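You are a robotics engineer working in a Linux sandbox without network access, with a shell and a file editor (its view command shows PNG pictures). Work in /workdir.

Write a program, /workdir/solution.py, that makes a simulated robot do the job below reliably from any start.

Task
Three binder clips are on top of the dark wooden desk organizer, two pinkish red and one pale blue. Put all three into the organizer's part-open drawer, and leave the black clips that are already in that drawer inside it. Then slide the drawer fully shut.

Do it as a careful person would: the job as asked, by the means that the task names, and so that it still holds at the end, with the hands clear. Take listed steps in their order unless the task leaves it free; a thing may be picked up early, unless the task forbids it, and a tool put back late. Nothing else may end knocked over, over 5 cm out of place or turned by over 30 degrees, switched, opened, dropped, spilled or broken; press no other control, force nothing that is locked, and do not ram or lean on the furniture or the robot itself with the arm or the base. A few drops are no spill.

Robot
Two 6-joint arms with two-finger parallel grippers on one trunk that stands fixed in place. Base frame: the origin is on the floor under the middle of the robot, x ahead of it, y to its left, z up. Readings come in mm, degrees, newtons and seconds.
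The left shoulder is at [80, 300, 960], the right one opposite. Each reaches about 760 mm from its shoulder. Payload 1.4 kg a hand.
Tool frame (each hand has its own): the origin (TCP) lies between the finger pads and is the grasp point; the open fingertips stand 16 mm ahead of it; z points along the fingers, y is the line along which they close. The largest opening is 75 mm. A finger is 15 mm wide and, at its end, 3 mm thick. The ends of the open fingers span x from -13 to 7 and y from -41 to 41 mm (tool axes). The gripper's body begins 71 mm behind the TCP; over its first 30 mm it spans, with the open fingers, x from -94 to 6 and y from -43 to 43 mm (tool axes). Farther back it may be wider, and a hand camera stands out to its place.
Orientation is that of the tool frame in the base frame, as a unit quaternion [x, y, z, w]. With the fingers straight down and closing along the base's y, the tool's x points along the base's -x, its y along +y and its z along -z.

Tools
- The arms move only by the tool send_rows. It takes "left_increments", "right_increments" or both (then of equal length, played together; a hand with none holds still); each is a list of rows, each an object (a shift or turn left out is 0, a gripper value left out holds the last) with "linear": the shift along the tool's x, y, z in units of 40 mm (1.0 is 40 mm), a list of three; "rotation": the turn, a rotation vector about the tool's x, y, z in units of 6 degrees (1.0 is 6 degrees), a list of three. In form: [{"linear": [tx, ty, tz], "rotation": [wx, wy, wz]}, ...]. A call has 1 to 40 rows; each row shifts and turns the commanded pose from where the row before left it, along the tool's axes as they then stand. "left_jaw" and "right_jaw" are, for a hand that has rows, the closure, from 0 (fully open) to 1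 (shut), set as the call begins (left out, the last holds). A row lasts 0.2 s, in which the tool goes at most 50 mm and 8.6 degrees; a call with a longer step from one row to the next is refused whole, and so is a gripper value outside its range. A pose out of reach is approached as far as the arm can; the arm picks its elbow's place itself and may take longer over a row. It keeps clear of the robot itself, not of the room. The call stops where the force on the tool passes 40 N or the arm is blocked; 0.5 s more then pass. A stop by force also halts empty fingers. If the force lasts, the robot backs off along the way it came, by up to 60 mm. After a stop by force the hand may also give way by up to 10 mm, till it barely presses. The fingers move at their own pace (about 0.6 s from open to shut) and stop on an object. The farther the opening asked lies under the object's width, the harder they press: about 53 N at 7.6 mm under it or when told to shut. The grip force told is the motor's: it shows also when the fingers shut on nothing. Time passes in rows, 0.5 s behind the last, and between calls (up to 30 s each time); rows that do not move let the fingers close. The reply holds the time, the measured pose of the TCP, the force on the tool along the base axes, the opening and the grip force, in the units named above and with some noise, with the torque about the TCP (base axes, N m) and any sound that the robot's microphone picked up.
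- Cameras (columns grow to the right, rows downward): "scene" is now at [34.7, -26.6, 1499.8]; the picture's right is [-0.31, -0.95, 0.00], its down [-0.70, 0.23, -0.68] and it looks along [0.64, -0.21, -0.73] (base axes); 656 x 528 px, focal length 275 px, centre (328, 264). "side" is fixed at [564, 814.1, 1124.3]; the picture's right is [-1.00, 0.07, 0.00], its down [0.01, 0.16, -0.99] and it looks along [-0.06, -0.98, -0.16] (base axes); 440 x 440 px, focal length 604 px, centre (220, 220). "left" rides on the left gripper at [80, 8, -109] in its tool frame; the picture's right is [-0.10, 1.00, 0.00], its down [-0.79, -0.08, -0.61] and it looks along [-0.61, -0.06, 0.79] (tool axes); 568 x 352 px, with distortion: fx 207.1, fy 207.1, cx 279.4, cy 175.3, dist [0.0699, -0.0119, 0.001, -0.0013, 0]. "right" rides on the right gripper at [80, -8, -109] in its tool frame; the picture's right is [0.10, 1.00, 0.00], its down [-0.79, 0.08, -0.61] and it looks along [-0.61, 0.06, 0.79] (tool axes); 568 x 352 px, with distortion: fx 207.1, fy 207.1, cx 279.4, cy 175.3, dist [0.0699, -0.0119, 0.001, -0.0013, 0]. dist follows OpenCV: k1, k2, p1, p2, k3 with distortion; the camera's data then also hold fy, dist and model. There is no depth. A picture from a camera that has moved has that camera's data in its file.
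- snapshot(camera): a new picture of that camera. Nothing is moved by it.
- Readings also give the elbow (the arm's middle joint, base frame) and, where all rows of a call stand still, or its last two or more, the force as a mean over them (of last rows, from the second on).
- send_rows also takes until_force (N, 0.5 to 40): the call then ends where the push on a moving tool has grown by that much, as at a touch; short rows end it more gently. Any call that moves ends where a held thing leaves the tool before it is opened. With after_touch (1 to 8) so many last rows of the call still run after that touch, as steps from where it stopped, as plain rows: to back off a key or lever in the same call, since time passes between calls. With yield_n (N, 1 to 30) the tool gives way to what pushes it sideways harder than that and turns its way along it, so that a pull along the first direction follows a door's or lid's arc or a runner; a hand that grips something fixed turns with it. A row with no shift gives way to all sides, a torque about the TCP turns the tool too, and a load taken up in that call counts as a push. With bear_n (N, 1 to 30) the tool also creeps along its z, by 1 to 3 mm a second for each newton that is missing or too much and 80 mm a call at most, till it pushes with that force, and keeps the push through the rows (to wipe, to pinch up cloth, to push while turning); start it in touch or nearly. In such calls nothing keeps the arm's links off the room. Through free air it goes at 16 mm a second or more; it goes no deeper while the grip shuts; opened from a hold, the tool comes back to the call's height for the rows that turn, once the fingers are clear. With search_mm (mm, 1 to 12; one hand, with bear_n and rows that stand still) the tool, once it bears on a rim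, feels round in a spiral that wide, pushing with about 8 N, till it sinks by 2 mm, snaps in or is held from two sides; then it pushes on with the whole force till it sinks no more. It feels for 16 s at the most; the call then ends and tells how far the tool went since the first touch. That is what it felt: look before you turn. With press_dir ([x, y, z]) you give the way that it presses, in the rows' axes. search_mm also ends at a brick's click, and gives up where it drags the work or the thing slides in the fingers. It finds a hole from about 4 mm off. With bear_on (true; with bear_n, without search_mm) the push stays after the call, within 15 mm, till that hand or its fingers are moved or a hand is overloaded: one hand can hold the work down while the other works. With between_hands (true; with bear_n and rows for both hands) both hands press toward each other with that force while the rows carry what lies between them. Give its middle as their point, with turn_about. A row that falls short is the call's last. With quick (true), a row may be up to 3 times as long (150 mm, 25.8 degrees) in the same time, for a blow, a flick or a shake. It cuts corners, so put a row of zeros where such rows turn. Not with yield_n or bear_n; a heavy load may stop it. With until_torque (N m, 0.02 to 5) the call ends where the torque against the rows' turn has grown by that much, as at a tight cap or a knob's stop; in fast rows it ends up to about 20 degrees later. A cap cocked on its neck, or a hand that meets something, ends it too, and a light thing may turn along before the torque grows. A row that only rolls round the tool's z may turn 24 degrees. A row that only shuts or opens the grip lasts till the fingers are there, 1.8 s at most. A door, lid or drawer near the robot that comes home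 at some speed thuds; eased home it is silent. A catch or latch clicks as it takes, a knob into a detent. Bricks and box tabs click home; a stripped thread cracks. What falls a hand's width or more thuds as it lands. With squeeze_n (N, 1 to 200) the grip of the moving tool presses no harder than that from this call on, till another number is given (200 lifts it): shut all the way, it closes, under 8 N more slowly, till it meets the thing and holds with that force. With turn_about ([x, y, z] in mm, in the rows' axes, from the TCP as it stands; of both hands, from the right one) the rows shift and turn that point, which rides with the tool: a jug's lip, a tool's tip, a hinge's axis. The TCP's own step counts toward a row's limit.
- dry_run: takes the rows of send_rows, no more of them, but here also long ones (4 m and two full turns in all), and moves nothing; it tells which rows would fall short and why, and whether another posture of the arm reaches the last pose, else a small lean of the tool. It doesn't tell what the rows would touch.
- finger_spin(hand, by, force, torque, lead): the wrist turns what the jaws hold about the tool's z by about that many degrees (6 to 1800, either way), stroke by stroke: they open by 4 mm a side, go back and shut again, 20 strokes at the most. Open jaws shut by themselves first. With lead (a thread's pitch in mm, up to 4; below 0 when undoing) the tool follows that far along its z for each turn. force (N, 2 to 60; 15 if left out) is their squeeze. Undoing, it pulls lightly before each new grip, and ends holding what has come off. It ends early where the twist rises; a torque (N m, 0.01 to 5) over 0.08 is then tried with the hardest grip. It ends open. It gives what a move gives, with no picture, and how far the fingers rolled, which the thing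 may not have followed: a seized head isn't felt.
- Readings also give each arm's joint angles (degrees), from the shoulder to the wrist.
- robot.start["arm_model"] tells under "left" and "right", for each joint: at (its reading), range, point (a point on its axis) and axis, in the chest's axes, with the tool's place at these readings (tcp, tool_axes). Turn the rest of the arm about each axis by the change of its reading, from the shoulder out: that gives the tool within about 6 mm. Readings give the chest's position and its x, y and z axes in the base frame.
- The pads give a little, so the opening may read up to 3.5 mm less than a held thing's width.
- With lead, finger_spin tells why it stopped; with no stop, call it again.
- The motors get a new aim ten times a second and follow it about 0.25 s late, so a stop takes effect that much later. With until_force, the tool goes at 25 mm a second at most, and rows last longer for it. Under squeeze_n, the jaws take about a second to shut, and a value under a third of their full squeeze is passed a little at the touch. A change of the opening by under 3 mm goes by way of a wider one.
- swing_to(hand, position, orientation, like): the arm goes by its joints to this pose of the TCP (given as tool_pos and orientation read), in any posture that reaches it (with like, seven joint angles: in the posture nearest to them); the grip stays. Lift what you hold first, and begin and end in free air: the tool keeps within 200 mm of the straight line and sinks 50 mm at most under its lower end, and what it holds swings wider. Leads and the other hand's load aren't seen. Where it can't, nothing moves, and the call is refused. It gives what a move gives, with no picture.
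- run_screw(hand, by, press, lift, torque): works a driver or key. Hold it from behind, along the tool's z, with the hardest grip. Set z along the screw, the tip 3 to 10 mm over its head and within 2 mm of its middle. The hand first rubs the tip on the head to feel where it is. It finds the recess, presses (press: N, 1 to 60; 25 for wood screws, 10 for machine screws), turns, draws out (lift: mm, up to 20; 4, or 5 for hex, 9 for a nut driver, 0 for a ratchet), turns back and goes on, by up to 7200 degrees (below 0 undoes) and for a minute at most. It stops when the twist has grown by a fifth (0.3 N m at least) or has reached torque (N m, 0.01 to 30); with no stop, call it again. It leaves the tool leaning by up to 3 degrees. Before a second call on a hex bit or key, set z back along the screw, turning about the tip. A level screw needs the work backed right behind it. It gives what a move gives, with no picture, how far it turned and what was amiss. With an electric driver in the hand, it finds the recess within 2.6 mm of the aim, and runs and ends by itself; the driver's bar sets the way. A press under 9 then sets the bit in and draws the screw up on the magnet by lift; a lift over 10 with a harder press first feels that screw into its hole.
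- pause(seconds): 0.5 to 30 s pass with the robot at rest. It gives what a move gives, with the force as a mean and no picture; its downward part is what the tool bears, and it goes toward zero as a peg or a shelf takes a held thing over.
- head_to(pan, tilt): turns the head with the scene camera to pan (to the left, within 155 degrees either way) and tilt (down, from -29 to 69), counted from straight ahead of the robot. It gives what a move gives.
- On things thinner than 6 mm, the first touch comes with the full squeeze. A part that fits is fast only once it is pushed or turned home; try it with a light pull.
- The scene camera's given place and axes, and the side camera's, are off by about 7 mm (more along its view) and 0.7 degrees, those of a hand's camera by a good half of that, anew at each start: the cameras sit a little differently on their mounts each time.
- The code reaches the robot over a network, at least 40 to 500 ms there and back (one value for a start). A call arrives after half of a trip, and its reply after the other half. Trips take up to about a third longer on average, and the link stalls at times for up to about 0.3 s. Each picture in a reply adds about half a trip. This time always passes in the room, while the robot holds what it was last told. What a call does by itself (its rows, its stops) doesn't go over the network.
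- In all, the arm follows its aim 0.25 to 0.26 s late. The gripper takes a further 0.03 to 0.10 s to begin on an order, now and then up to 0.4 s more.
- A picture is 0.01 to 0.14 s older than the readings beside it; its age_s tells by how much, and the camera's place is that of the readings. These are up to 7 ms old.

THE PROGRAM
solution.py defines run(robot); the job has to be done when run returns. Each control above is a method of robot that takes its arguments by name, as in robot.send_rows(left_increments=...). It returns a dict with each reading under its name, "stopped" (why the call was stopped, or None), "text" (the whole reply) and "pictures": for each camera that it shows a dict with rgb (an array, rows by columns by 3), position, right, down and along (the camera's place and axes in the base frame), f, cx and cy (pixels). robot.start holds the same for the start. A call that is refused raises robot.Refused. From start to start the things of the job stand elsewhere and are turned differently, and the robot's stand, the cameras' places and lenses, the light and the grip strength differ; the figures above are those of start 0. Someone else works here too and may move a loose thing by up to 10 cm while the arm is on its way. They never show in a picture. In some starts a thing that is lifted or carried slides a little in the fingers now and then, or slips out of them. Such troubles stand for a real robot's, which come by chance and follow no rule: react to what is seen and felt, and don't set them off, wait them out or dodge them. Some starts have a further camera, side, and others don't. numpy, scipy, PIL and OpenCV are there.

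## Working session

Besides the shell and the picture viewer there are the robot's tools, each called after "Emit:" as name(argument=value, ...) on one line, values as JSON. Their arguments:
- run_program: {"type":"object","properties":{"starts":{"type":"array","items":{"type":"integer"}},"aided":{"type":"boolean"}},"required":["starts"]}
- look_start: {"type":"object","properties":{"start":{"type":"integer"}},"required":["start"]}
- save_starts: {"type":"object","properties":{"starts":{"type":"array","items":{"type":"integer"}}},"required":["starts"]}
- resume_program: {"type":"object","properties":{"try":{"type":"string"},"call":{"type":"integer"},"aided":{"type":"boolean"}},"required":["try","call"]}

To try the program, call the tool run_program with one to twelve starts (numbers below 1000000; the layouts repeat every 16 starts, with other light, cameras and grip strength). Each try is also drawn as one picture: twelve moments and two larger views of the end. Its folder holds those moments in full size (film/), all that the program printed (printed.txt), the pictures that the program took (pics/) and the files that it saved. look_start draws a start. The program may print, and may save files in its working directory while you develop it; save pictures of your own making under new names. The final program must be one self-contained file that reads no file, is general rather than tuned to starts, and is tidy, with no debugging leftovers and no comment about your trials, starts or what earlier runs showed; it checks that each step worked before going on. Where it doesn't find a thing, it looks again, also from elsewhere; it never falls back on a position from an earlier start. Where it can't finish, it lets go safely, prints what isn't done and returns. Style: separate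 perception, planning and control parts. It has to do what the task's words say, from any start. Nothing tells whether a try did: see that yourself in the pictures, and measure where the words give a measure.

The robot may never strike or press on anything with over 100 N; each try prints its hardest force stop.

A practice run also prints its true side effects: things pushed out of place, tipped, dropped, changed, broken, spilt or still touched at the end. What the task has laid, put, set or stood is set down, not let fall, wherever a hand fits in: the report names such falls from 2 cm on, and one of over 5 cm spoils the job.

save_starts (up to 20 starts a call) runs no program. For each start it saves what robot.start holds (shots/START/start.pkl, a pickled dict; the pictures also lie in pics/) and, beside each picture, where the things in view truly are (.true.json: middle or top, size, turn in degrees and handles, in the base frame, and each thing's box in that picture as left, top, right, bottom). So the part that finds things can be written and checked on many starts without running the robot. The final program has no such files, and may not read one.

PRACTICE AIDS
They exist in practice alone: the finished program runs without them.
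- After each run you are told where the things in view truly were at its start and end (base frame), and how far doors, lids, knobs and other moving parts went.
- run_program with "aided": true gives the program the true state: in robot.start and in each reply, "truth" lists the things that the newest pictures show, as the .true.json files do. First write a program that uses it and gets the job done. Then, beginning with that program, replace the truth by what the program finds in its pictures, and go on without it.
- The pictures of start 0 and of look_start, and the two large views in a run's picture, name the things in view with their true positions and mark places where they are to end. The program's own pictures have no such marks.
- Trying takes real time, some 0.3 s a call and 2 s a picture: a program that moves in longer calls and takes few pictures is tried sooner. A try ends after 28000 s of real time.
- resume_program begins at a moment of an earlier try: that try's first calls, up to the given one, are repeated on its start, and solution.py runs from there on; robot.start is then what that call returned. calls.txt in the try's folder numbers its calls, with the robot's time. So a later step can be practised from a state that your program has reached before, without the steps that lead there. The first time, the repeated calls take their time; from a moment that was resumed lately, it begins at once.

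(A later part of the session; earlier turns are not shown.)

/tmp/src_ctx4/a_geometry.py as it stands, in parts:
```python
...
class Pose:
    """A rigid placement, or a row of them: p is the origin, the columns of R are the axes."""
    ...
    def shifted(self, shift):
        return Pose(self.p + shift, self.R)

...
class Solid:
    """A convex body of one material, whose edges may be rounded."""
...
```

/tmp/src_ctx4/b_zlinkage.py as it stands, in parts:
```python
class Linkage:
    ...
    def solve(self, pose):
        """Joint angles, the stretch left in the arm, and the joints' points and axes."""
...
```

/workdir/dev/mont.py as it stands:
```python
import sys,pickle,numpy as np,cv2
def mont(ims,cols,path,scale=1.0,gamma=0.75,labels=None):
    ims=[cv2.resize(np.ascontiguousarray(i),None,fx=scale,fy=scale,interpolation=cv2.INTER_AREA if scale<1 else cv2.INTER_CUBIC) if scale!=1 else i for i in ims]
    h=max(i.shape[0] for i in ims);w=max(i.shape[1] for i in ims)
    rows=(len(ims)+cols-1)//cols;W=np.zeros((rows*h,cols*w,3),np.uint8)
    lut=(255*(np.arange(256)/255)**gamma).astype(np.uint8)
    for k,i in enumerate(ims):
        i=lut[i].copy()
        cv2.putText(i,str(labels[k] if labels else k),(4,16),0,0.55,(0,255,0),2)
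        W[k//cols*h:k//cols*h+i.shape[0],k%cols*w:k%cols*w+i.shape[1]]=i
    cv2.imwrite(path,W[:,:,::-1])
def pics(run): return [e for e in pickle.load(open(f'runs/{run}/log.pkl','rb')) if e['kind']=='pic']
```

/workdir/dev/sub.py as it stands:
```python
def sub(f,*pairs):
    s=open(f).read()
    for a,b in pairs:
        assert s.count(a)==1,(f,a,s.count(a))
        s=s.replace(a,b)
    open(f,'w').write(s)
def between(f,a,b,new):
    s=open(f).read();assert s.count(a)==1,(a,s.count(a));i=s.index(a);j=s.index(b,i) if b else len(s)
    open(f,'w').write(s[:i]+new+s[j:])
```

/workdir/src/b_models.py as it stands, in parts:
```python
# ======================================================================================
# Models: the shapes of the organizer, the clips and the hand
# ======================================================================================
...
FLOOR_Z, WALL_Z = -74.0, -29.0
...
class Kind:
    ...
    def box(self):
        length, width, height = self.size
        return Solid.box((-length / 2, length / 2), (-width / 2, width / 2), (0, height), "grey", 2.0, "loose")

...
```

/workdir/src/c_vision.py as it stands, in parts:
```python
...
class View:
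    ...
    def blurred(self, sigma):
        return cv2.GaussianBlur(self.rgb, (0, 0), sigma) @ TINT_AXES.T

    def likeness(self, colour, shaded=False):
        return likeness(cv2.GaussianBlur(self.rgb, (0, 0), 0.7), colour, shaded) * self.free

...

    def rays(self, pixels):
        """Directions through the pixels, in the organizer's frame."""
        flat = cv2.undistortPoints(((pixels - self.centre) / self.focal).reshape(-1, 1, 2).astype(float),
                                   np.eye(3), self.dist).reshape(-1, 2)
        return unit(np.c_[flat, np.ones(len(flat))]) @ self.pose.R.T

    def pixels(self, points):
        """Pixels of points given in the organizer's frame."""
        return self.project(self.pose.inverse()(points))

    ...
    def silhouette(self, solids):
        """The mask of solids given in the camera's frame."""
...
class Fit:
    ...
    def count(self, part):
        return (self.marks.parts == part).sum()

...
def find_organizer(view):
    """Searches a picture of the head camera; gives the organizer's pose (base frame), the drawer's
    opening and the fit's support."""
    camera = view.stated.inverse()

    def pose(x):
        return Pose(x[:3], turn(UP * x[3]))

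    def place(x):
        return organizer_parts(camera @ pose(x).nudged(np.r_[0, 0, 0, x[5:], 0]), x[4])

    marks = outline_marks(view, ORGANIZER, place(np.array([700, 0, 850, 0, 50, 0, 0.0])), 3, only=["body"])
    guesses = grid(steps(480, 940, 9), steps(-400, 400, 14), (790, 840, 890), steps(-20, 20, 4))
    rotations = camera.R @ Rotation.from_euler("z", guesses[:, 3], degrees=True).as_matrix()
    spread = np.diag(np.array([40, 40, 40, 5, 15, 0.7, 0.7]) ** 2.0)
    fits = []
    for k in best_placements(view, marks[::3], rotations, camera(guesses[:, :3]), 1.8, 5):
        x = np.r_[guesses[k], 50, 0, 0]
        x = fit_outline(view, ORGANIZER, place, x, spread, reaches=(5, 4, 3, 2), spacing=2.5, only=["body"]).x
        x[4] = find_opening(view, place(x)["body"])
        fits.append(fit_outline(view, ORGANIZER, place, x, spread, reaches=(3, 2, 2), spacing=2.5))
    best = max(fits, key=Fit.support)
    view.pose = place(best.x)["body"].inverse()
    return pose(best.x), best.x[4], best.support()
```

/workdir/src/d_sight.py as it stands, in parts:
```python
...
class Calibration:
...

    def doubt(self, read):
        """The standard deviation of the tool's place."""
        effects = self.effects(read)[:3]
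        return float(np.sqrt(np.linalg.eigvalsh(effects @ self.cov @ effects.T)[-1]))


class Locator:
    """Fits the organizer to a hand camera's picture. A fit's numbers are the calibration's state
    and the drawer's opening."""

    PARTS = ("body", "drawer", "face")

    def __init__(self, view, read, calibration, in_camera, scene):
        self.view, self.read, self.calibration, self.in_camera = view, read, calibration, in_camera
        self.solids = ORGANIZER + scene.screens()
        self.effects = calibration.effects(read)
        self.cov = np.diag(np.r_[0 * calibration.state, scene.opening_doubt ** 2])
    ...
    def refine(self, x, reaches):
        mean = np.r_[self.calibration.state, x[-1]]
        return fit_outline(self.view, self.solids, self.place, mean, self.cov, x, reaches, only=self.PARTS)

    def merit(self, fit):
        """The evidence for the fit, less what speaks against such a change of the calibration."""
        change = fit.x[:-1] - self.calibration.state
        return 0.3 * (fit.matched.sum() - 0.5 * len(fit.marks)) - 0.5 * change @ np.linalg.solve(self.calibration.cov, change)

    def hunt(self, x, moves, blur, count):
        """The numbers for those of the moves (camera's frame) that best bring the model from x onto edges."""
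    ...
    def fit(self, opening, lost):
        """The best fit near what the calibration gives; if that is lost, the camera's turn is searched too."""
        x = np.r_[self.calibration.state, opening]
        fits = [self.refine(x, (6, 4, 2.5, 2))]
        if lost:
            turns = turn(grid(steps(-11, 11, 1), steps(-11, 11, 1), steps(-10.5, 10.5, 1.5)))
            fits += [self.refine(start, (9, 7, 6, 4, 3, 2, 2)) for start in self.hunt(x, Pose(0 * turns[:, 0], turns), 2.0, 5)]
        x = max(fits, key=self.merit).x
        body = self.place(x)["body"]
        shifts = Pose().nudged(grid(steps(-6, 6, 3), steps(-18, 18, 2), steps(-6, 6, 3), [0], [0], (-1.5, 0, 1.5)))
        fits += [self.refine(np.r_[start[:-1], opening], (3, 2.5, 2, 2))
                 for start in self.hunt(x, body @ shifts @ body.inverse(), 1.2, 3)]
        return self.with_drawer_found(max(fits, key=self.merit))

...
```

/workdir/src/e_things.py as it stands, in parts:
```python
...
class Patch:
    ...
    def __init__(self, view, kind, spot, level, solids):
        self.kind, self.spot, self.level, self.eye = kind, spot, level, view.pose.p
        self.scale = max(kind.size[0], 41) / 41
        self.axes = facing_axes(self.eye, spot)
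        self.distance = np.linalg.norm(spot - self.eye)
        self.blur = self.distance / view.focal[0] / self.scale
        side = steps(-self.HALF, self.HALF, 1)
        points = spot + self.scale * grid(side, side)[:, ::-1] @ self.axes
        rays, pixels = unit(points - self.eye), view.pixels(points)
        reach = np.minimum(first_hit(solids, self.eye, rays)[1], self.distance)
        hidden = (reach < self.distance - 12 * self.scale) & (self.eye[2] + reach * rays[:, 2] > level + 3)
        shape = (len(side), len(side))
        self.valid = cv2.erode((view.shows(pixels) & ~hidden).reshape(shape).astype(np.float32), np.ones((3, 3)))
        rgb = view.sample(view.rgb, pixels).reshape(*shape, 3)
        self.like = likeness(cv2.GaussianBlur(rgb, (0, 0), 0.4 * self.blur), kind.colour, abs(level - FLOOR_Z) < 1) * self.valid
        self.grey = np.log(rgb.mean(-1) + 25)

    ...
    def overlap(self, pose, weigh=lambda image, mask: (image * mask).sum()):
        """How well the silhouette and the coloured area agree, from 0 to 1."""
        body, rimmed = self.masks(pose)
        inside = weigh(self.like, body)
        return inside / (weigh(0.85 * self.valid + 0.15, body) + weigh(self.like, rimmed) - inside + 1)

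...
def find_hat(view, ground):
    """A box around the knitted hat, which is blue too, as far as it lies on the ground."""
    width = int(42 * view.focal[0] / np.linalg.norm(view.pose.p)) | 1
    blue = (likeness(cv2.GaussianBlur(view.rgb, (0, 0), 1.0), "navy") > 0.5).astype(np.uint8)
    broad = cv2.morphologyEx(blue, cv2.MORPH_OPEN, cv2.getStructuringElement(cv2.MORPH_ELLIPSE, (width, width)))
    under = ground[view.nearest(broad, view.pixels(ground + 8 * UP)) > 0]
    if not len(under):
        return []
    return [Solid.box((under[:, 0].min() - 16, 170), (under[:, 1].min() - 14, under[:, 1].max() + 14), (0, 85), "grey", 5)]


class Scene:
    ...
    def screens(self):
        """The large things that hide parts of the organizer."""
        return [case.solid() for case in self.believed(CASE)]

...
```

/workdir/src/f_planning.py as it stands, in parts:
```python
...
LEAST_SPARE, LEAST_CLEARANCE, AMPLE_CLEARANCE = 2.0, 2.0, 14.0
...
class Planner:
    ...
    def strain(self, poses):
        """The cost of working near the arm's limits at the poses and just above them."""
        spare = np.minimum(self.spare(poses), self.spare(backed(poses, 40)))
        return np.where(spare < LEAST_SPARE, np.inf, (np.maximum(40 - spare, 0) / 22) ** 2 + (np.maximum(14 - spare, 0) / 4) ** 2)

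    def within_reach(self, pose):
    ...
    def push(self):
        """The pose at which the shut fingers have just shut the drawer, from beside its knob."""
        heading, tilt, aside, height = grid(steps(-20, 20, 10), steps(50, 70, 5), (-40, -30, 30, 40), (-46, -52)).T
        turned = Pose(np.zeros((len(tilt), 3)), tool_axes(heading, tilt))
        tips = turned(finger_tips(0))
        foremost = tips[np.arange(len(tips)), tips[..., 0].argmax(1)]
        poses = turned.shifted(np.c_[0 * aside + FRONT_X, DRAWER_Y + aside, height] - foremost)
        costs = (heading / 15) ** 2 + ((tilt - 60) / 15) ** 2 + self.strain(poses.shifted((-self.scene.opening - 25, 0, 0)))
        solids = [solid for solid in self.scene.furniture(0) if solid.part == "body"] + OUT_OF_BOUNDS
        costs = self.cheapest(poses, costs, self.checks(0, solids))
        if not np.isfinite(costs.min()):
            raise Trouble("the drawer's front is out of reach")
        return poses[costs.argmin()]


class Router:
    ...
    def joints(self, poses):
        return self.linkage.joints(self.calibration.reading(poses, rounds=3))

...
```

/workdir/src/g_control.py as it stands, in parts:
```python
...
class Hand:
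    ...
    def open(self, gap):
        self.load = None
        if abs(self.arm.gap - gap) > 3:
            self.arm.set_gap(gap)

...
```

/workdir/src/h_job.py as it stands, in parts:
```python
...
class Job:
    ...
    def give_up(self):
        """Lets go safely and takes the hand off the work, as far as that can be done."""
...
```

```bash
cd /workdir && cat src/g_control.py src/h_job.py; cat dev/spy.py dev/plans.py
```

```text
# ======================================================================================
# Control
# ======================================================================================

EMPTY_GAP = 6.0
RESTING = {"left": Pose((300, 420, 1020), tool_axes(20, 10)), "right": Pose((280, -400, 1010), tool_axes(-20, 10))}


def tool_reading(reply, side):
    return Pose(reply[f"{side}_tool_pos"], Rotation.from_quat(reply[f"{side}_orientation"]).as_matrix())


class Arm:
    """One arm, moved by its readings (base frame)."""

    FRICTION = np.array([0.2, 0.58, 0.33, 0.3, 0.24, 0.27])

    def __init__(self, robot, side):
        self.robot, self.side = robot, side
        self.linkage = Linkage(robot.start, side, Pose())
        self.aim = None
        self.note(robot.start)

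    def note(self, reply):
        """Takes the readings. Where the arm was stopped or fell short, it aims anew at where it is."""
        self.read = tool_reading(reply, self.side)
        self.gap = float(reply[f"{self.side}_finger_gap"])
        if self.aim is None or reply["stopped"] or "out of reach" in reply["text"]:
            self.aim = self.read

    def send(self, aims, **options):
        """Plays the aims as rows."""
        for first in range(0, len(aims), 40):
            rows = []
            for aim in aims[first:first + 40]:
                step = self.aim.inverse() @ aim
                rows.append({"linear": (step.p / 40).tolist(), "rotation": (turn_vector(step.R) / 6).tolist()})
                self.aim = aim
            reply = self.robot.send_rows(**{f"{self.side}_increments": rows}, **options)
            self.note(reply)
            if reply["stopped"]:
                raise Trouble(f"the {self.side} arm was stopped: {reply['stopped']}")

    def follow(self, path, **options):
        """Goes along a row of poses, leading each joint by what friction makes it lag."""
        joints, aims = self.linkage.joints(self.read), [self.aim]
        lag = np.clip(self.linkage.joints(self.aim) - joints, -2 * self.FRICTION, 2 * self.FRICTION)
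        for wanted in self.linkage.joints(path):
            lag = np.clip(lag + 8 * (wanted - joints), np.minimum(lag, -self.FRICTION), np.maximum(lag, self.FRICTION))
            joints = wanted
            aims.extend(aims[-1].path_to(self.linkage.pose(joints + lag), 40))
        self.send(aims[1:], **options)

    def set_gap(self, gap, rows=4, **options):
        closure = float(np.clip(1 - gap / OPEN_GAP, 0, 1))
        self.send([self.aim] * rows, **{f"{self.side}_jaw": closure}, **options)

    def withdraw(self):
        """Goes straight up, then to its resting pose."""
        self.follow(self.read.path_to(self.read.shifted(max(1000 - self.read.p[2], 0) * UP), 30))
        self.follow(self.read.path_to(RESTING[self.side], 30))


class Hand:
    """An arm with its camera, by which it knows where its tool truly is (organizer's frame)."""

    SQUEEZE = 28.0
    LEAST_SUPPORT = 0.3

    def __init__(self, arm, scene):
        self.arm, self.scene, self.side = arm, scene, arm.side
        start = arm.robot.start
        self.first_view = View(start["pictures"][self.side])
        self.stated = self.first_view.stated.inverse() @ tool_reading(start, self.side)
        self.calibration = Calibration(Linkage(start, self.side, scene.organizer))
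        self.planner = Planner(scene, self.calibration, self.stated.inverse())
        self.in_camera, self.located, self.load = None, False, None

    @property
    def pose(self):
        return self.calibration.true(self.scene.organizer.inverse() @ self.arm.read)

    def look(self, load_in_view=False):
        """Takes a picture, and corrects by it the hand's place, the drawer's opening and a load in full view."""
        view = View(self.arm.robot.snapshot(camera=self.side)["pictures"][self.side])
        if self.in_camera is None:
            self.in_camera = find_fingers([view, self.first_view], self.stated)
        view.cover([solid.placed(self.in_camera) for solid in hand_solids(self.arm.gap)], 3)
        if load_in_view:
            view.pose = self.in_camera.inverse()
            self.load = fit_clip(view, self.load, (7, 3, 7, 3, 6, 3)) or self.load
        if self.load:
            view.cover([self.load.solid().placed(self.in_camera)], 3)
        self.locate(view)
        return view

    def locate(self, view):
        read = self.scene.organizer.inverse() @ view.stated @ self.stated
        self.calibration.move_to(read)
        locator = Locator(view, read, self.calibration, self.in_camera, self.scene)
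        fit = locator.fit(self.scene.opening, lost=not self.located)
        if self.located and fit.support() < self.LEAST_SUPPORT:
            fit = locator.fit(self.scene.opening, lost=True)
        if fit.support() >= self.LEAST_SUPPORT:
            self.calibration.state, self.calibration.cov = fit.x[:-1], fit.cov[:-1, :-1]
            self.scene.slide_drawer(fit.x[-1], np.sqrt(fit.cov[-1, -1]))
            self.located = True
        elif not self.located:
            raise Trouble(f"the {self.side} hand's camera doesn't make out the organizer")
        view.pose = self.calibration.true(read) @ self.in_camera.inverse()

    def overlooking_height(self, tool, thing):
        """A height above the tool's pose from which the camera has the whole thing in view."""
        for height in (60, 45):
            corners = (self.stated @ tool.shifted(height * UP).inverse() @ thing.pose)(thing.kind.corners)
            if self.first_view.shows(self.first_view.project(corners), 15).all():
                return height
        return 30

    def router(self, but=None):
        checks = self.planner.checks(self.arm.gap, self.scene.obstacles(but), self.load)
        return Router(self.planner, checks, laden=self.load is not None)

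    def follow(self, path):
        self.arm.follow(self.scene.organizer @ self.calibration.reading(path))
        if self.load and self.arm.gap < EMPTY_GAP:
            raise Trouble("the clip slipped out of the fingers")

    def move(self, goal, short=0.0):
        """Goes to the goal, or stops so much short of it on the way down."""
        router = self.router()
        self.follow(router.paced(router.route(self.pose, goal, short)))

    def arrive(self, goal):
        """Goes to the goal and makes up for what friction leaves of the way; tells whether it got there."""
        self.move(goal)
        for _ in range(2):
            if np.linalg.norm(self.pose.p - goal.p) > 2.8:
                self.follow(self.pose.path_to(goal, 1.2))
        return np.linalg.norm(self.pose.p - goal.p) < 6.5

    def rise(self, height, but=None):
        router = self.router(but)
        self.follow(router.paced(router.climb(self.pose, height)))

    def rest(self):
        resting = self.scene.organizer.inverse() @ RESTING[self.side]
        if np.linalg.norm(self.arm.read.p - RESTING[self.side].p) > 40:
            self.move(self.calibration.true(resting))

    def open(self, gap):
        self.load = None
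        if abs(self.arm.gap - gap) > 3:
            self.arm.set_gap(gap)

    def grip(self):
        """Shuts the fingers; tells whether they hold something."""
        self.arm.set_gap(0, rows=8, squeeze_n=self.SQUEEZE)
        return self.arm.gap > EMPTY_GAP


# ======================================================================================
# The job
# ======================================================================================

HEAD_LOOKS = [(0, 48), (-15, 52), (15, 44), (0, 38)]
# A hand's viewpoints: place, heading and tilt. The first of each shows much of the organizer.
VIEWPOINTS = {"left": [((-170, 170, 160), 0, 20), ((-120, 140, 110), -20, 28), ((-130, 260, 100), 5, 25),
                       ((-150, -20, 80), -60, 15)],
              "right": [((-235, -150, 150), 0, 20), ((-150, -170, 70), 60, 15), ((-130, -150, 60), -50, 15),
                        ((-130, -100, 130), 25, 20)]}
MOST_TROUBLES = 10
SHUT = 1.0


class Job:
    def __init__(self, robot):
        self.robot = robot
        self.arms = {side: Arm(robot, side) for side in ("left", "right")}
        self.scene, self.hands, self.active = None, {}, None

    def find_scene(self):
        for arm in self.arms.values():
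            arm.withdraw()
        for pan, tilt in HEAD_LOOKS:
            self.robot.head_to(pan=pan, tilt=tilt)
            view = View(self.robot.snapshot(camera="scene")["pictures"]["scene"])
            organizer, opening, support = find_organizer(view)
            if support > 0.5:
                self.scene = Scene(organizer, opening)
                self.scene.hat = find_hat(view, self.scene.top())
                self.scene.update(view, ON_TOP)
                self.hands = {side: Hand(arm, self.scene) for side, arm in self.arms.items()}
                return
        raise Trouble("the organizer was not found")

    def use(self, side):
        """The hand, once the other one is out of its way."""
        if self.active not in (None, self.hands[side]):
            self.active.rest()
        self.active = self.hands[side]
        return self.active

    def view_from(self, side, number):
        hand = self.use(side)
        place, heading, tilt = VIEWPOINTS[side][number]
        hand.move(hand.planner.within_reach(Pose(place, tool_axes(heading, tilt))))
        self.scene.update(hand.look(), EVERYTHING if side == "right" else ON_TOP)

    def survey(self):
        for side, number in (("right", 0), ("right", 1), ("left", 0)):
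            self.view_from(side, number)

    def search(self):
        """Looks from one place after another till all clips are accounted for."""
        for side in sorted(self.hands, key=lambda side: self.hands[side] is not self.active):
            for number in range(len(VIEWPOINTS[side])):
                if not self.scene.all_found():
                    self.view_from(side, number)

    def hover(self, hand, clip, grasp):
        """Brings the open hand over the clip; gives the grasp that suits the clip as it is seen from there."""
        for _ in range(3):
            hand.open(grasp.gap)
            hand.move(grasp.tool, short=hand.overlooking_height(grasp.tool, clip))
            view = hand.look()
            if clip not in self.scene.update(view, ON_TOP) and self.scene.presence(view, clip, hidden=0) < 0.6:
                self.scene.forget(clip)
                raise Trouble("a clip is not where it was seen")
            grasps = hand.planner.grasps(clip, self.scene.obstacles(clip), near=grasp.tool)
            if not grasps:
                raise Trouble("a clip can't be grasped as it lies now")
            before, grasp = grasp, min(grasps, key=lambda other: other.cost + (other.hold != grasp.hold))
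            if before.tool.way_to(grasp.tool) < 60:
                break
        hand.open(grasp.gap)
        return grasp

    def close_in(self, hand, clip, tool):
        """Stops just short of the tool's pose; gives that pose corrected by where the clip is from there."""
        for _ in range(3):
            hand.move(tool, short=22.5)
            view = hand.look()
            seen = fit_clip(view, clip, (7, 7, 5, 2, 2, 5))
            if seen is None:
                if self.scene.presence(view, clip) < 0.3:
                    self.scene.forget(clip)
                    raise Trouble("a clip is no longer where it was seen")
                break
            shift = seen.middle - clip.middle
            clip.pose, tool = seen.pose, tool.shifted(shift)
            if np.linalg.norm(shift) < 7:
                break
        return tool

    def pick(self, hand, clip, grasp):
        try:
            hand.arrive(self.close_in(hand, clip, self.hover(hand, clip, grasp).tool))
            self.scene.forget(clip)
            self.scene.untouched = False
            if not hand.grip():
                raise Trouble("the fingers missed a clip")
        except Trouble:
            hand.planner.failed_grasps.append(grasp.tool)
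            raise
        hand.load = as_held(hand.pose, clip)

    def setting_near(self, hand, spots, wish):
        poses, _ = hand.planner.settings(hand.load, hand.arm.gap + RELEASE_PLAY, spots, self.scene.obstacles(),
                                         lambda tools: wish.way_to(tools) / 60)
        if not len(poses):
            raise Trouble("there is no room to set the clip down")
        return poses[0]

    def lower(self, hand, spots, setting):
        """Brings the held clip down on one of the spots, near the setting unless something is in the way."""
        for _ in range(3):
            setting = self.setting_near(hand, spots, setting)
            hand.move(setting, short=75)
            self.scene.update(hand.look(load_in_view=True), EVERYTHING if spots[0, 2] == FLOOR_Z else ON_TOP)
            setting = self.setting_near(hand, spots, setting)
            hand.move(setting, short=30)
            hand.look()
            if hand.arrive(setting):
                return
            hand.rise(60)
            spots = spots[np.linalg.norm((spots - setting(hand.load.middle))[:, :2], axis=1) > 20]
        raise Trouble("something keeps the clip from coming down")

    def set_down(self, hand, spots, setting):
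        self.lower(hand, spots, setting)
        clip = at_rest(hand.pose, hand.load, spots[0, 2])
        self.scene.things.append(clip)
        hand.open(hand.arm.gap + RELEASE_PLAY)
        hand.rise(90, but=clip)
        self.scene.update(hand.look(), COLOURED)

    def free_hand(self):
        """After a trouble: sets down what the hand in use still holds and lifts it off the work."""
        hand = self.active
        if hand.load and hand.arm.gap > EMPTY_GAP:
            self.set_down(hand, self.scene.top_spots(), hand.pose)
        else:
            hand.open(max(hand.arm.gap, 30))
            hand.rise(60)
            self.scene.update(hand.look(), COLOURED)

    def stow_clips(self):
        """Returns once fresh pictures of the drawer and the top show no clip outside the drawer."""
        for _ in range(9):
            self.search()
            if not self.scene.outside():
                for number in (1, 2):
                    self.view_from("right", number)
                self.search()
            if not self.scene.outside():
                return
            planners = {side: hand.planner for side, hand in self.hands.items()}
            transfer = choose_transfer(self.scene, planners, self.scene.outside())
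            hand = self.use(transfer.side)
            self.pick(hand, transfer.clip, transfer.grasp)
            self.set_down(hand, transfer.spots, transfer.setting)
        raise Trouble("the clips don't get into the drawer")

    def push_drawer(self, hand, tool, stride):
        """Pushes the drawer's face with the shut fingers till the tool is at the pose."""
        hand.follow(hand.pose.path_to(tool, stride))
        self.scene.slide_drawer(max(FRONT_X - hand.pose(finger_tips(0))[:, 0].max(), 0), 5)

    def shut_drawer(self):
        hand = self.use("right")
        for beyond in (10, 14, 18):
            home = hand.planner.push()
            hand.open(0)
            hand.move(home.shifted((-self.scene.opening - 25, 0, 0)))
            hand.look()
            if self.scene.opening > 20:
                self.push_drawer(hand, home.shifted((-7, 0, 0)), 4)
                hand.look()
            self.push_drawer(hand, home.shifted((beyond, 0, 0)), 0.5)
            hand.follow(hand.pose.path_to(home.shifted((-40, 0, 0)), 10))
            self.view_from("right", 0)
            if self.scene.opening < SHUT:
                return
        raise Trouble("the drawer doesn't go fully shut")

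    def persist(self, step):
        """Repeats the step after a trouble, a few times."""
        for troubles in range(MOST_TROUBLES):
            try:
                if troubles:
                    self.free_hand()
                return step()
            except (Trouble, self.robot.Refused) as trouble:
                if troubles == MOST_TROUBLES - 1:
                    raise
                print(f"Trying again: {trouble}.")

    def do(self):
        self.find_scene()
        for step in (self.survey, self.stow_clips, self.shut_drawer):
            self.persist(step)
        if not self.scene.all_found():
            raise Trouble("a clip is nowhere to be seen")
        self.active.rest()

    def give_up(self):
        """Lets go safely and takes the hand off the work, as far as that can be done."""
        if self.active:
            for step in (self.free_hand, self.active.rest):
                try:
                    step()
                except (Trouble, self.robot.Refused) as trouble:
                    print(f"While letting go: {trouble}.")

    def left_undone(self):
        if self.scene is None:
            return "no clip was moved and the drawer was not shut"
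        stowed = sum(self.scene.in_drawer(clip) for kind in COLOURED for clip in self.scene.believed(kind))
        state = "shut" if self.scene.opening < SHUT else "not shut"
        return f"{stowed} of the 3 clips are in the drawer, and it is {state}"


def run(robot):
    job = Job(robot)
    try:
        job.do()
    except (Trouble, robot.Refused) as trouble:
        job.give_up()
        print(f"Not done, as {trouble}: {job.left_undone()}.")
    else:
        print("Done: the three clips are in the drawer and it is shut.")


import pickle,time,traceback
LOG=[];TR=open('trace.txt','w')
np.set_printoptions(precision=1,suppress=True,linewidth=200)
def say(*a): print(*a,file=TR,flush=True)
def hd(P): z=P.R[:,2];return '%s h%.0f t%.0f'%(P.p,np.degrees(np.arctan2(z[1],z[0])),np.degrees(np.arccos(-z[2])))
def th(t): return '%s%s%s y%.0f d%.1f'%(t.kind.colour[:3],t.pose.p.round().astype(int),'' if t.pose.R[2,2]>.9 else 'LYING',heading_of(t.pose.R[:,0]),t.doubt)
class Spy:
    def __init__(s,robot): s._r=robot;s.start=robot.start;s.Refused=robot.Refused;LOG.append(('start',{},robot.start));s.n=0
    def __getattr__(s,name):
        f=getattr(s._r,name)
        def call(**kw):
            s.n+=1
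            try: r=f(**kw)
            except s.Refused as e: LOG.append((name,kw,('refused',str(e))));say('REFUSED',e);raise
            LOG.append((name,kw,r))
            if r.get('stopped'): say('STOPPED',r['stopped'])
            t=r.get('text','')
            for w in ('thud','click','sound'):
                if w in t: say('SOUND',t[max(0,t.index(w)-40):t.index(w)+80].replace('\n',' '));break
            return r
        return call
def _wrap(cls,name,after):
    f=getattr(cls,name)
    def g(s,*a,**k):
        t=time.process_time()
        try: r=f(s,*a,**k)
        except Trouble as e: say('  TROUBLE in',name,e);raise
        after(s,r,a,k,time.process_time()-t);return r
    setattr(cls,name,g)
_look=Hand.look;_fit=Locator.fit;LAST={}
def _f(s,*a,**k): LAST['fit']=_fit(s,*a,**k);return LAST['fit']
Locator.fit=_f
def _things(sc): return [(t.kind.colour,t.pose.p,t.pose.R,t.doubt) for t in sc.things]
def look(s,**kw):
    p0=s.pose;n=len(LOG);l0=s.load
    try: v=_look(s,**kw)
    except Trouble as e: say('  LOOK FAILED',s.side,'log',n);LOG.append(('badview',dict(side=s.side),LOG[n][2]));raise
    c=v.pose;P=s.pose;f=LAST['fit']
    v.log=dict(side=s.side,gap=s.arm.gap,inc=(s.in_camera.p,s.in_camera.R),pose=(c.p,c.R),op=s.scene.opening,support=f.support(),tool=(P.p,P.R),
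        load=None if s.load is None else (s.load.kind.colour,s.load.pose.p,s.load.pose.R),marks=(f.marks.pixels,f.matched),org=(s.scene.organizer.p,s.scene.organizer.R),things=_things(s.scene))
    LOG.append(('view',v.log,LOG[n][2]))
    say('V%d'%(sum(e[0]=='view' for e in LOG)-1),s.side,hd(P),'sup %.2f/%d op %.1f'%(f.support(),len(f.marks),s.scene.opening),'corr',P.p-p0.p,'' if not kw else 'load NOFIT' if l0 is s.load else 'load %s'%(s.load.middle-l0.middle))
    return v
Hand.look=look
def _upd(s,r,a,k,t):
    if hasattr(a[0],'log'): a[0].log['things']=_things(s)
    say('     |',', '.join(th(t) for t in r))
_wrap(Scene,'update',_upd)
_wrap(Job,'close_in',lambda s,r,a,k,t:say('  close_in shift',r.p-a[2].p))
_wrap(Hand,'arrive',lambda s,r,a,k,t:r or say('  NOT ARRIVED'))
_wrap(Job,'free_hand',lambda s,r,a,k,t:say('  freed'))
_wrap(Job,'stow_clips',lambda s,r,a,k,t:say('STOWED',', '.join(th(t) for t in s.scene.things)))
_wrap(Job,'shut_drawer',lambda s,r,a,k,t:say('SHUT'))
_wrap(Hand,'follow',lambda s,r,a,k,t:say('   go',len(a[0]),hd(s.pose),'err',s.pose.p-a[0].p[-1],'gap %.1f'%s.arm.gap))
_wrap(Hand,'grip',lambda s,r,a,k,t:say('  GRIP gap %.1f'%s.arm.gap,hd(s.pose)))
_wrap(Hand,'open',lambda s,r,a,k,t:say('  open %.0f -> %.1f'%(a[0],s.arm.gap),hd(s.pose)))
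_wrap(Job,'find_scene',lambda s,r,a,k,t:say('scene',s.scene.organizer.p,'op %.0f'%s.scene.opening,', '.join(th(t) for t in s.scene.things),'hat',[(h.corners.min(0).round(),h.corners.max(0).round()) for h in s.scene.hat]))
_wrap(Job,'setting_near',lambda s,r,a,k,t:say('  setting',hd(r),'clear %.1f'%clearance(Pose.row([r]),a[0].planner.checks(a[0].arm.gap+12,s.scene.obstacles(),a[0].load,a[1][0,2]))[0],'fall %.1f'%(Thing(a[0].load.kind,r@a[0].load.pose).level-a[1][0,2])))
_ct=choose_transfer
def choose_transfer(scene,*a):
    say('SCENE',', '.join(th(t) for t in scene.things));t=time.process_time();w=_ct(scene,*a)
    say('PLAN',w.side,th(w.clip),w.grasp.hold,hd(w.grasp.tool),'%.1f'%w.grasp.cost,'->',hd(w.setting),'%.1f'%w.cost,'%.0fs'%(time.process_time()-t));return w
_run=run
def run(robot):
    try: _run(Spy(robot))
    except Exception: say(traceback.format_exc());print(traceback.format_exc()[-300:])
    finally: pickle.dump(LOG,open('spy.pkl','wb'))
import sys; sys.path.insert(0,'/workdir/dev')
from lib import *
from multiprocessing import Pool
def hd(P): z=P.R[:,2];return 'h%.0f t%.0f'%(np.degrees(np.arctan2(z[1],z[0])),np.degrees(np.arccos(-z[2])))
def setup(s):
    rng=np.random.default_rng(s);st=start(s%16);org=true_org(s)
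    T=true_clips(s)
    if s>=16:
        org=true_org(0).shifted((rng.choice([0,0,0,50]),rng.choice([-50,0,50]),0))
        while True:
            P=rng.uniform((-83,23),(64,278),(3,2))
            if min(np.linalg.norm(P[i]-P[j]) for i,j in ((0,1),(0,2),(1,2)))>63: break
        T=[(c,Pose((*p,0),turn(UP*rng.uniform(0,180)))) for c,p in zip(('red','blue','red'),P)]+T[3:]
    sc=Scene(org,80.)
    sc.things=[Thing(KIND[c],P,.5) for c,P in T]+[Thing(CASE,Pose((-45,-105.3,0),turn([0,0,-86.4])),.5)]
    sc.hat=[Solid.box((25,170),(-320,-45),(0,85),'grey',5)];pl={}
    for h in ('left','right'):
        cam=tool_reading(st,h).inverse()@View(st['pictures'][h]).stated
        pl[h]=Planner(sc,Calibration(Linkage(st,h,org)),cam)
    return sc,pl
def one(s):
    sc,pl=setup(s);out=[]
    for it in range(7):
        todo=[c for c in sc.of(RED,BLUE) if not sc.in_drawer(c)]
        if not todo: break
        try: w=choose_transfer(sc,pl,todo)
        except Trouble as e: out.append('NONE '+str([(c.pose.p[:2].round().tolist(),round(float(heading_of(c.pose.R[:,0])))) for c in todo]));break
        c,g,P,p=w.clip,w.grasp,w.setting,pl[w.side];load=as_held(g.tool,c);sol=sc.obstacles(c);lv=w.spots[0,2]
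        cl=clearance(Pose.row([P]),p.checks(g.width+12,sol,load,lv))[0];rt=Router(p,p.checks(g.width,sol,load),True)
        try: path=rt.route(g.tool,P,0);r='u%.0f z%.0f m%.0f'%((np.linalg.norm(np.diff(path.p,axis=0),axis=1)*~sc.sheltered(path.p)[1:]).sum(),path.p[:,2].max(),clearance(path,rt.checks)[np.linalg.norm((path.p-path.p[0])[:,:2],axis=1).clip(0,np.linalg.norm((path.p-path.p[-1])[:,:2],axis=1))>25].min(initial=14))
        except Trouble: r='NOROUTE'
        f=Thing(load.kind,P@load.pose).level-lv;c.pose=at_rest(P,load,lv).pose
        out.append('%s%s %.0f%s f%.0f c%.0f %s'%(w.side[0],hd(g.tool).split()[1],g.cost,'>top' if lv==0 else '>%.0f'%c.pose.p[1],f,cl,r))
    return '%d %s '%(s,(sc.organizer.p[:2]-[655,-23]).astype(int))+' | '.join(out)
if __name__=='__main__':
    for o in Pool(2).imap(one,range(int(sys.argv[1]),int(sys.argv[2]))): print(o,flush=True)
```

```bash
cd /workdir && cat dev/lib.py dev/sub.py && awk 'length>120{print FILENAME": "FNR": "length}' src/*.py; python3 -m pyflakes --version; python3 -m pycodestyle --version; python3 -m vulture --version
```

```text
import sys,glob,pickle,json,time; sys.path.insert(0,'/workdir/dev')
exec(''.join(open(f).read() for f in sorted(glob.glob('/workdir/src/*.py'))))
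from mont import mont,pics
from kin import things
np.set_printoptions(precision=2,suppress=True,linewidth=170)
def start(s): return pickle.load(open(f'/workdir/shots/{s}/start.pkl','rb'))
def true_org(s):
    t=[t for t in things(s%16) if 'top' in t][0]['top'];return Pose(np.array([655,-23,840.])+np.array(t)-[568,-171,766],turn([0,0,-1.6]))
def draw(view,fit=None,sc=1.5,pts=None):
    im=cv2.resize(view.rgb.astype(np.uint8),None,fx=sc,fy=sc,interpolation=cv2.INTER_CUBIC)
    if fit is not None:
        for a,o in zip(fit.marks.pixels,fit.matched): cv2.circle(im,tuple(((a+.5)*sc*4-2).astype(int)),4,(0,255,0) if o else (255,0,255),-1,cv2.LINE_AA,2)
    for a in ([] if pts is None else pts): cv2.circle(im,tuple(((a+.5)*sc*4-2).astype(int)),4,(0,255,255),-1,cv2.LINE_AA,2)
    return im
def spy(run): return pickle.load(open(f'/workdir/runs/{run}/spy.pkl','rb'))
def views(run):
    out=[]
    for name,kw,r in spy(run):
        if name=='view':
            v=View(r['pictures'][kw['side']]);v.pose=Pose(*kw['pose']);v.info=kw;v.truth=r.get('truth')
            if 'inc' in kw: v.inc=Pose(*kw['inc']);v.cover([x.placed(v.inc) for x in hand_solids(kw['gap'])],3)
            out.append(v)
    return out
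def prism(l,mat='red'): return Solid([(x,y,z) for x in (-l/2,l/2) for y,z in ((-10.75,0),(10.75,0),(-.6,18.3),(.6,18.3))],mat,part='clip')
def true_clips(s):
    O=true_org(s).inverse();out=[]
    for t in things(s%16):
        if t['name']=='binder clip' and t['centre'][2]>830: out.append(('red' if t['size'][0]>36 else 'blue',Pose(O(t['centre'])*[1,1,0],turn([0,0,t['yaw']+1.6]))))
    for x,y,a in ((-90,-180.6,-8),(-90,-60.5,-88),(-70,-120,-48),(-69,-240,32)): out.append(('black',Pose((x,y,-74),turn([0,0,a]))))
    return out
SUR=(100,101,102,103,106,107,110,113)
KIND=dict(red=RED,blue=BLUE,black=BLACK,grey=CASE)
def vscene(v):
    i=v.info;sc=Scene(Pose(*i['org']),i['op']);sc.things=[Thing(KIND[c],Pose(p,R),d) for c,p,R,d in i['things']];return sc
def drawv(v,sc=1.5,marks=True,things=True):
    im=cv2.resize(v.rgb.astype(np.uint8),None,fx=sc,fy=sc,interpolation=cv2.INTER_CUBIC);P=lambda a:tuple(((a+.5)*sc*4-2).astype(int))
    if marks:
        for a,o in zip(*v.info['marks']): cv2.circle(im,P(a),4,(0,255,0) if o else (255,0,255),-1,cv2.LINE_AA,2)
    T=vscene(v).things if things else []
    if v.info['load'] and things: c,p,R=v.info['load'];T.append(Thing(KIND[c],Pose(*v.info['tool'])@Pose(p,R)))
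    for t in T:
        if v.pose.inverse()(t.middle)[2]<30: continue
        so=Solid(t.kind.corners,'x');segs=list(so.corners[so.edges[:,:2]])+list(t.kind.wires)
        if t.kind is CASE: b=Solid.box((-82,82),(-31,31),(0,40),'x');segs=list(b.corners[b.edges[:,:2]])
        for s in segs:
            a,b=v.pixels(t.pose(s));cv2.line(im,P(a),P(b),dict(red=(255,255,0),blue=(0,255,255),black=(255,255,255),grey=(255,128,0))[t.kind.colour],1,cv2.LINE_AA,2)
    return im
def run_org(run):
    return true_org(int(run.split('start')[1]))
def tclips(v,O):
    """true clips: centre (O frame), length, yaw, tilt"""
    return [(O.inverse()(t['centre']),t['size'][0],t['yaw']+1.6,t['tilt']) for t in v.truth if t['name']=='binder clip']
def allruns(pat): return sorted(f.split('/')[-2] for p in pat for f in glob.glob(f'/workdir/runs/{p}*/spy.pkl'))
def sub(f,*pairs):
    s=open(f).read()
    for a,b in pairs:
        assert s.count(a)==1,(f,a,s.count(a))
        s=s.replace(a,b)
    open(f,'w').write(s)
def between(f,a,b,new):
    s=open(f).read();assert s.count(a)==1,(a,s.count(a));i=s.index(a);j=s.index(b,i) if b else len(s)
    open(f,'w').write(s[:i]+new+s[j:])
src/d_sight.py: 110: 126
src/d_sight.py: 130: 127
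src/e_things.py: 60: 128
src/e_things.py: 110: 124
src/e_things.py: 208: 123
src/f_planning.py: 109: 130
src/f_planning.py: 182: 124
python3.13: No module named pyflakes
python3.13: No module named pycodestyle
python3.13: No module named vulture
```

```bash
cd /workdir && cat src/*.py > /tmp/all.py && python3 - <<'E'
import ast,re,collections
src=open('/tmp/all.py').read();t=ast.parse(src)
names=[]
for n in ast.walk(t):
    if isinstance(n,(ast.FunctionDef,ast.ClassDef)): names.append(n.name)
    if isinstance(n,ast.Name) and isinstance(n.ctx,ast.Store): names.append(n.id)
    if isinstance(n,ast.Attribute) and isinstance(n.ctx,ast.Store): names.append(n.attr)
loads=collections.Counter()
for n in ast.walk(t):
    if isinstance(n,ast.Name) and isinstance(n.ctx,ast.Load): loads[n.id]+=1
    if isinstance(n,ast.Attribute) and isinstance(n.ctx,ast.Load): loads[n.attr]+=1
print(sorted({n for n in names if not loads[n]}))
for w in ('.doubt(','.rays(','.count(','.joints(','.screens(','.blurred(','.silhouette('): print(w,src.count(w))
E
grep -n "\.rays(\|\.doubt(" dev/*.py | head; ls runs | tail -25
```

```text
['_', '__call__', '__getitem__', '__init__', '__len__', '__matmul__', 'run']
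.doubt( 0
.rays( 0
.count( 2
.joints( 7
.screens( 1
.blurred( 3
.silhouette( 1
013_start60
013_start61
013_start63
013_start68
013_start69
014_start65
014_start67
014_start71
014_start72
014_start75
014_start77
014_start78
014_start83
014_start85
014_start88
014_start92
014_start93
015_start128
015_start130
015_start134
015_start135
015_start138
015_start140
015_start142
015_start143
```

```bash
cd /workdir && cp -r src /tmp/src_ctx5 && python3 - <<'E'
exec(open('dev/sub.py').read())
between('src/c_vision.py','    def rays(self, pixels):','    def pixels(self, points):','')
between('src/d_sight.py','\n    def doubt(self, read):','\n\nclass Locator','')
sub('src/d_sight.py',
("""        return 0.3 * (fit.matched.sum() - 0.5 * len(fit.marks)) - 0.5 * change @ np.linalg.solve(self.calibration.cov, change)
""","""        evidence = 0.3 * (fit.matched.sum() - 0.5 * len(fit.marks))
        return evidence - 0.5 * change @ np.linalg.solve(self.calibration.cov, change)
"""),
("""            fits += [self.refine(start, (9, 7, 6, 4, 3, 2, 2)) for start in self.hunt(x, Pose(0 * turns[:, 0], turns), 2.0, 5)]
""","""            fits += [self.refine(start, (9, 7, 6, 4, 3, 2, 2))
                     for start in self.hunt(x, Pose(0 * turns[:, 0], turns), 2.0, 5)]
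"""))
sub('src/e_things.py',
("""        self.like = likeness(cv2.GaussianBlur(rgb, (0, 0), 0.4 * self.blur), kind.colour, abs(level - FLOOR_Z) < 1) * self.valid
""","""        shaded = abs(level - FLOOR_Z) < 1
        self.like = likeness(cv2.GaussianBlur(rgb, (0, 0), 0.4 * self.blur), kind.colour, shaded) * self.valid
"""),
("""        fits = []
        for angle in turns:
            pose = self.pose(rest, np.array([0, 0, angle]))
            overlaps = self.overlap(pose, lambda image, mask: cv2.filter2D(image, -1, mask, borderType=cv2.BORDER_CONSTANT))
""","""        def at_every_shift(image, mask):
            return cv2.filter2D(image, -1, mask, borderType=cv2.BORDER_CONSTANT)

        fits = []
        for angle in turns:
            overlaps = self.overlap(self.pose(rest, np.array([0, 0, angle])), at_every_shift)
"""),
("""    return [Solid.box((under[:, 0].min() - 16, 170), (under[:, 1].min() - 14, under[:, 1].max() + 14), (0, 85), "grey", 5)]
""","""    low, high = under.min(0), under.max(0)
    return [Solid.box((low[0] - 16, 170), (low[1] - 14, high[1] + 14), (0, 85), "grey", 5)]
"""))
sub('src/f_planning.py',
("""        return np.where(spare < LEAST_SPARE, np.inf, (np.maximum(40 - spare, 0) / 22) ** 2 + (np.maximum(14 - spare, 0) / 4) ** 2)
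""","""        costs = (np.maximum(40 - spare, 0) / 22) ** 2 + (np.maximum(14 - spare, 0) / 4) ** 2
        return np.where(spare < LEAST_SPARE, np.inf, costs)
"""),
("""        costs = (heading / 15) ** 2 + ((tilt - 60) / 15) ** 2 + self.strain(poses.shifted((-self.scene.opening - 25, 0, 0)))
""","""        starts = poses.shifted((-self.scene.opening - 25, 0, 0))
        costs = (heading / 15) ** 2 + ((tilt - 60) / 15) ** 2 + self.strain(starts)
"""))
sub('src/h_job.py',
("""                except (Trouble, self.robot.Refused) as trouble:
                    print(f"While letting go: {trouble}.")""","""                except Exception as trouble:
                    print(f"While letting go: {trouble}.")"""),
("""    except (Trouble, robot.Refused) as trouble:
        job.give_up()""","""    except Exception as trouble:
        job.give_up()"""))
import glob
fs=sorted(glob.glob('src/*.py'))
for f in fs:
    s=open(f).read().strip('\n')+'\n'
    open(f,'w').write(s if f==fs[0] else '\n\n'+s)
sub('src/b_models.py',("# Models: the shapes of the organizer, the clips and the hand","# Models: the shapes of the organizer, the clips, the hand and the arm"))
E
cat src/*.py > /tmp/all.py; awk 'length>120{print FNR": "length}' /tmp/all.py; grep -n -B3 -A3 "^# ====" /tmp/all.py | grep -v "====" | head -90; sed -n 78,92p src/d_sight.py
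```

```text
14-from scipy.spatial.transform import Rotation
15-
16-
18-# Geometry
20-
21-UP = np.array([0.0, 0.0, 1.0])
22-
--
177-    return np.where(np.isfinite(reach.min(0)), reach.argmin(0), -1), reach.min(0)
178-
179-
181-# Models: the shapes of the organizer, the clips, the hand and the arm
183-
184-COLOURS = {"dark": (55, 33, 28), "front": (105, 38, 18), "inner": (70, 36, 9), "desk": (170, 125, 70),
185-           "black": (22, 16, 10), "label": (220, 190, 140), "behind": (160, 110, 55), "grey": (75, 65, 58),
--
386-        return np.minimum(stretch, 2 * inside.min(-1))
387-
388-
390-# Perception: fitting the models' outlines to pictures
392-
393-TINT_AXES = np.array([[0.33, 0.33, 0.33], [1.0, -1.0, 0.0], [0.4, 0.4, -0.8]], np.float32)
394-
--
628-    return pose(best.x), best.x[4], best.support()
629-
630-
632-# Perception: where a hand truly is
634-
635-def find_fingers(views, stated):
636-    """The tool's pose in its camera's frame, from pictures of the open fingers."""
--
771-        return other if other.count("face") > 25 and min(other.support("face"), other.support()) > 0.6 else fit
772-
773-
775-# Perception: the loose things
777-
778-def likeness(rgb, colour, shaded=False):
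779-    """How well each pixel has the colour, from 0 to 1; shaded is for the dim, brown light in the drawer."""
--
1107-        return view.nearest(like, view.pixels(inner[shown])).mean()
1108-
1109-
1111-# Planning
1113-
1114-LEAST_SPARE, LEAST_CLEARANCE, AMPLE_CLEARANCE = 2.0, 2.0, 14.0
1115-TILTS = steps(20, 65, 5)
--
1442-    raise Trouble("no hand has a way to move the clips that are left")
1443-
1444-
1446-# Control
1448-
1449-EMPTY_GAP = 6.0
1450-RESTING = {"left": Pose((300, 420, 1020), tool_axes(20, 10)), "right": Pose((280, -400, 1010), tool_axes(-20, 10))}
--
1603-        return self.arm.gap > EMPTY_GAP
1604-
1605-
1607-# The job
1609-
1610-HEAD_LOOKS = [(0, 48), (-15, 52), (15, 44), (0, 38)]
1611-# A hand's viewpoints: place, heading and tilt. The first of each shows much of the organizer.
        shares = self.kept(read) * np.r_[np.ones(len(self.state) - 6), np.full(6, 0.9)]
        self.state = shares * self.state
        self.cov = np.outer(shares, shares) * self.cov + np.diag((1 - shares ** 2) * self.SPREAD ** 2)
        self.anchor = read


class Locator:
    """Fits the organizer to a hand camera's picture. A fit's numbers are the calibration's state
    and the drawer's opening."""

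    PARTS = ("body", "drawer", "face")

    def __init__(self, view, read, calibration, in_camera, scene):
        self.view, self.read, self.calibration, self.in_camera = view, read, calibration, in_camera
        self.solids = ORGANIZER + scene.screens()
```

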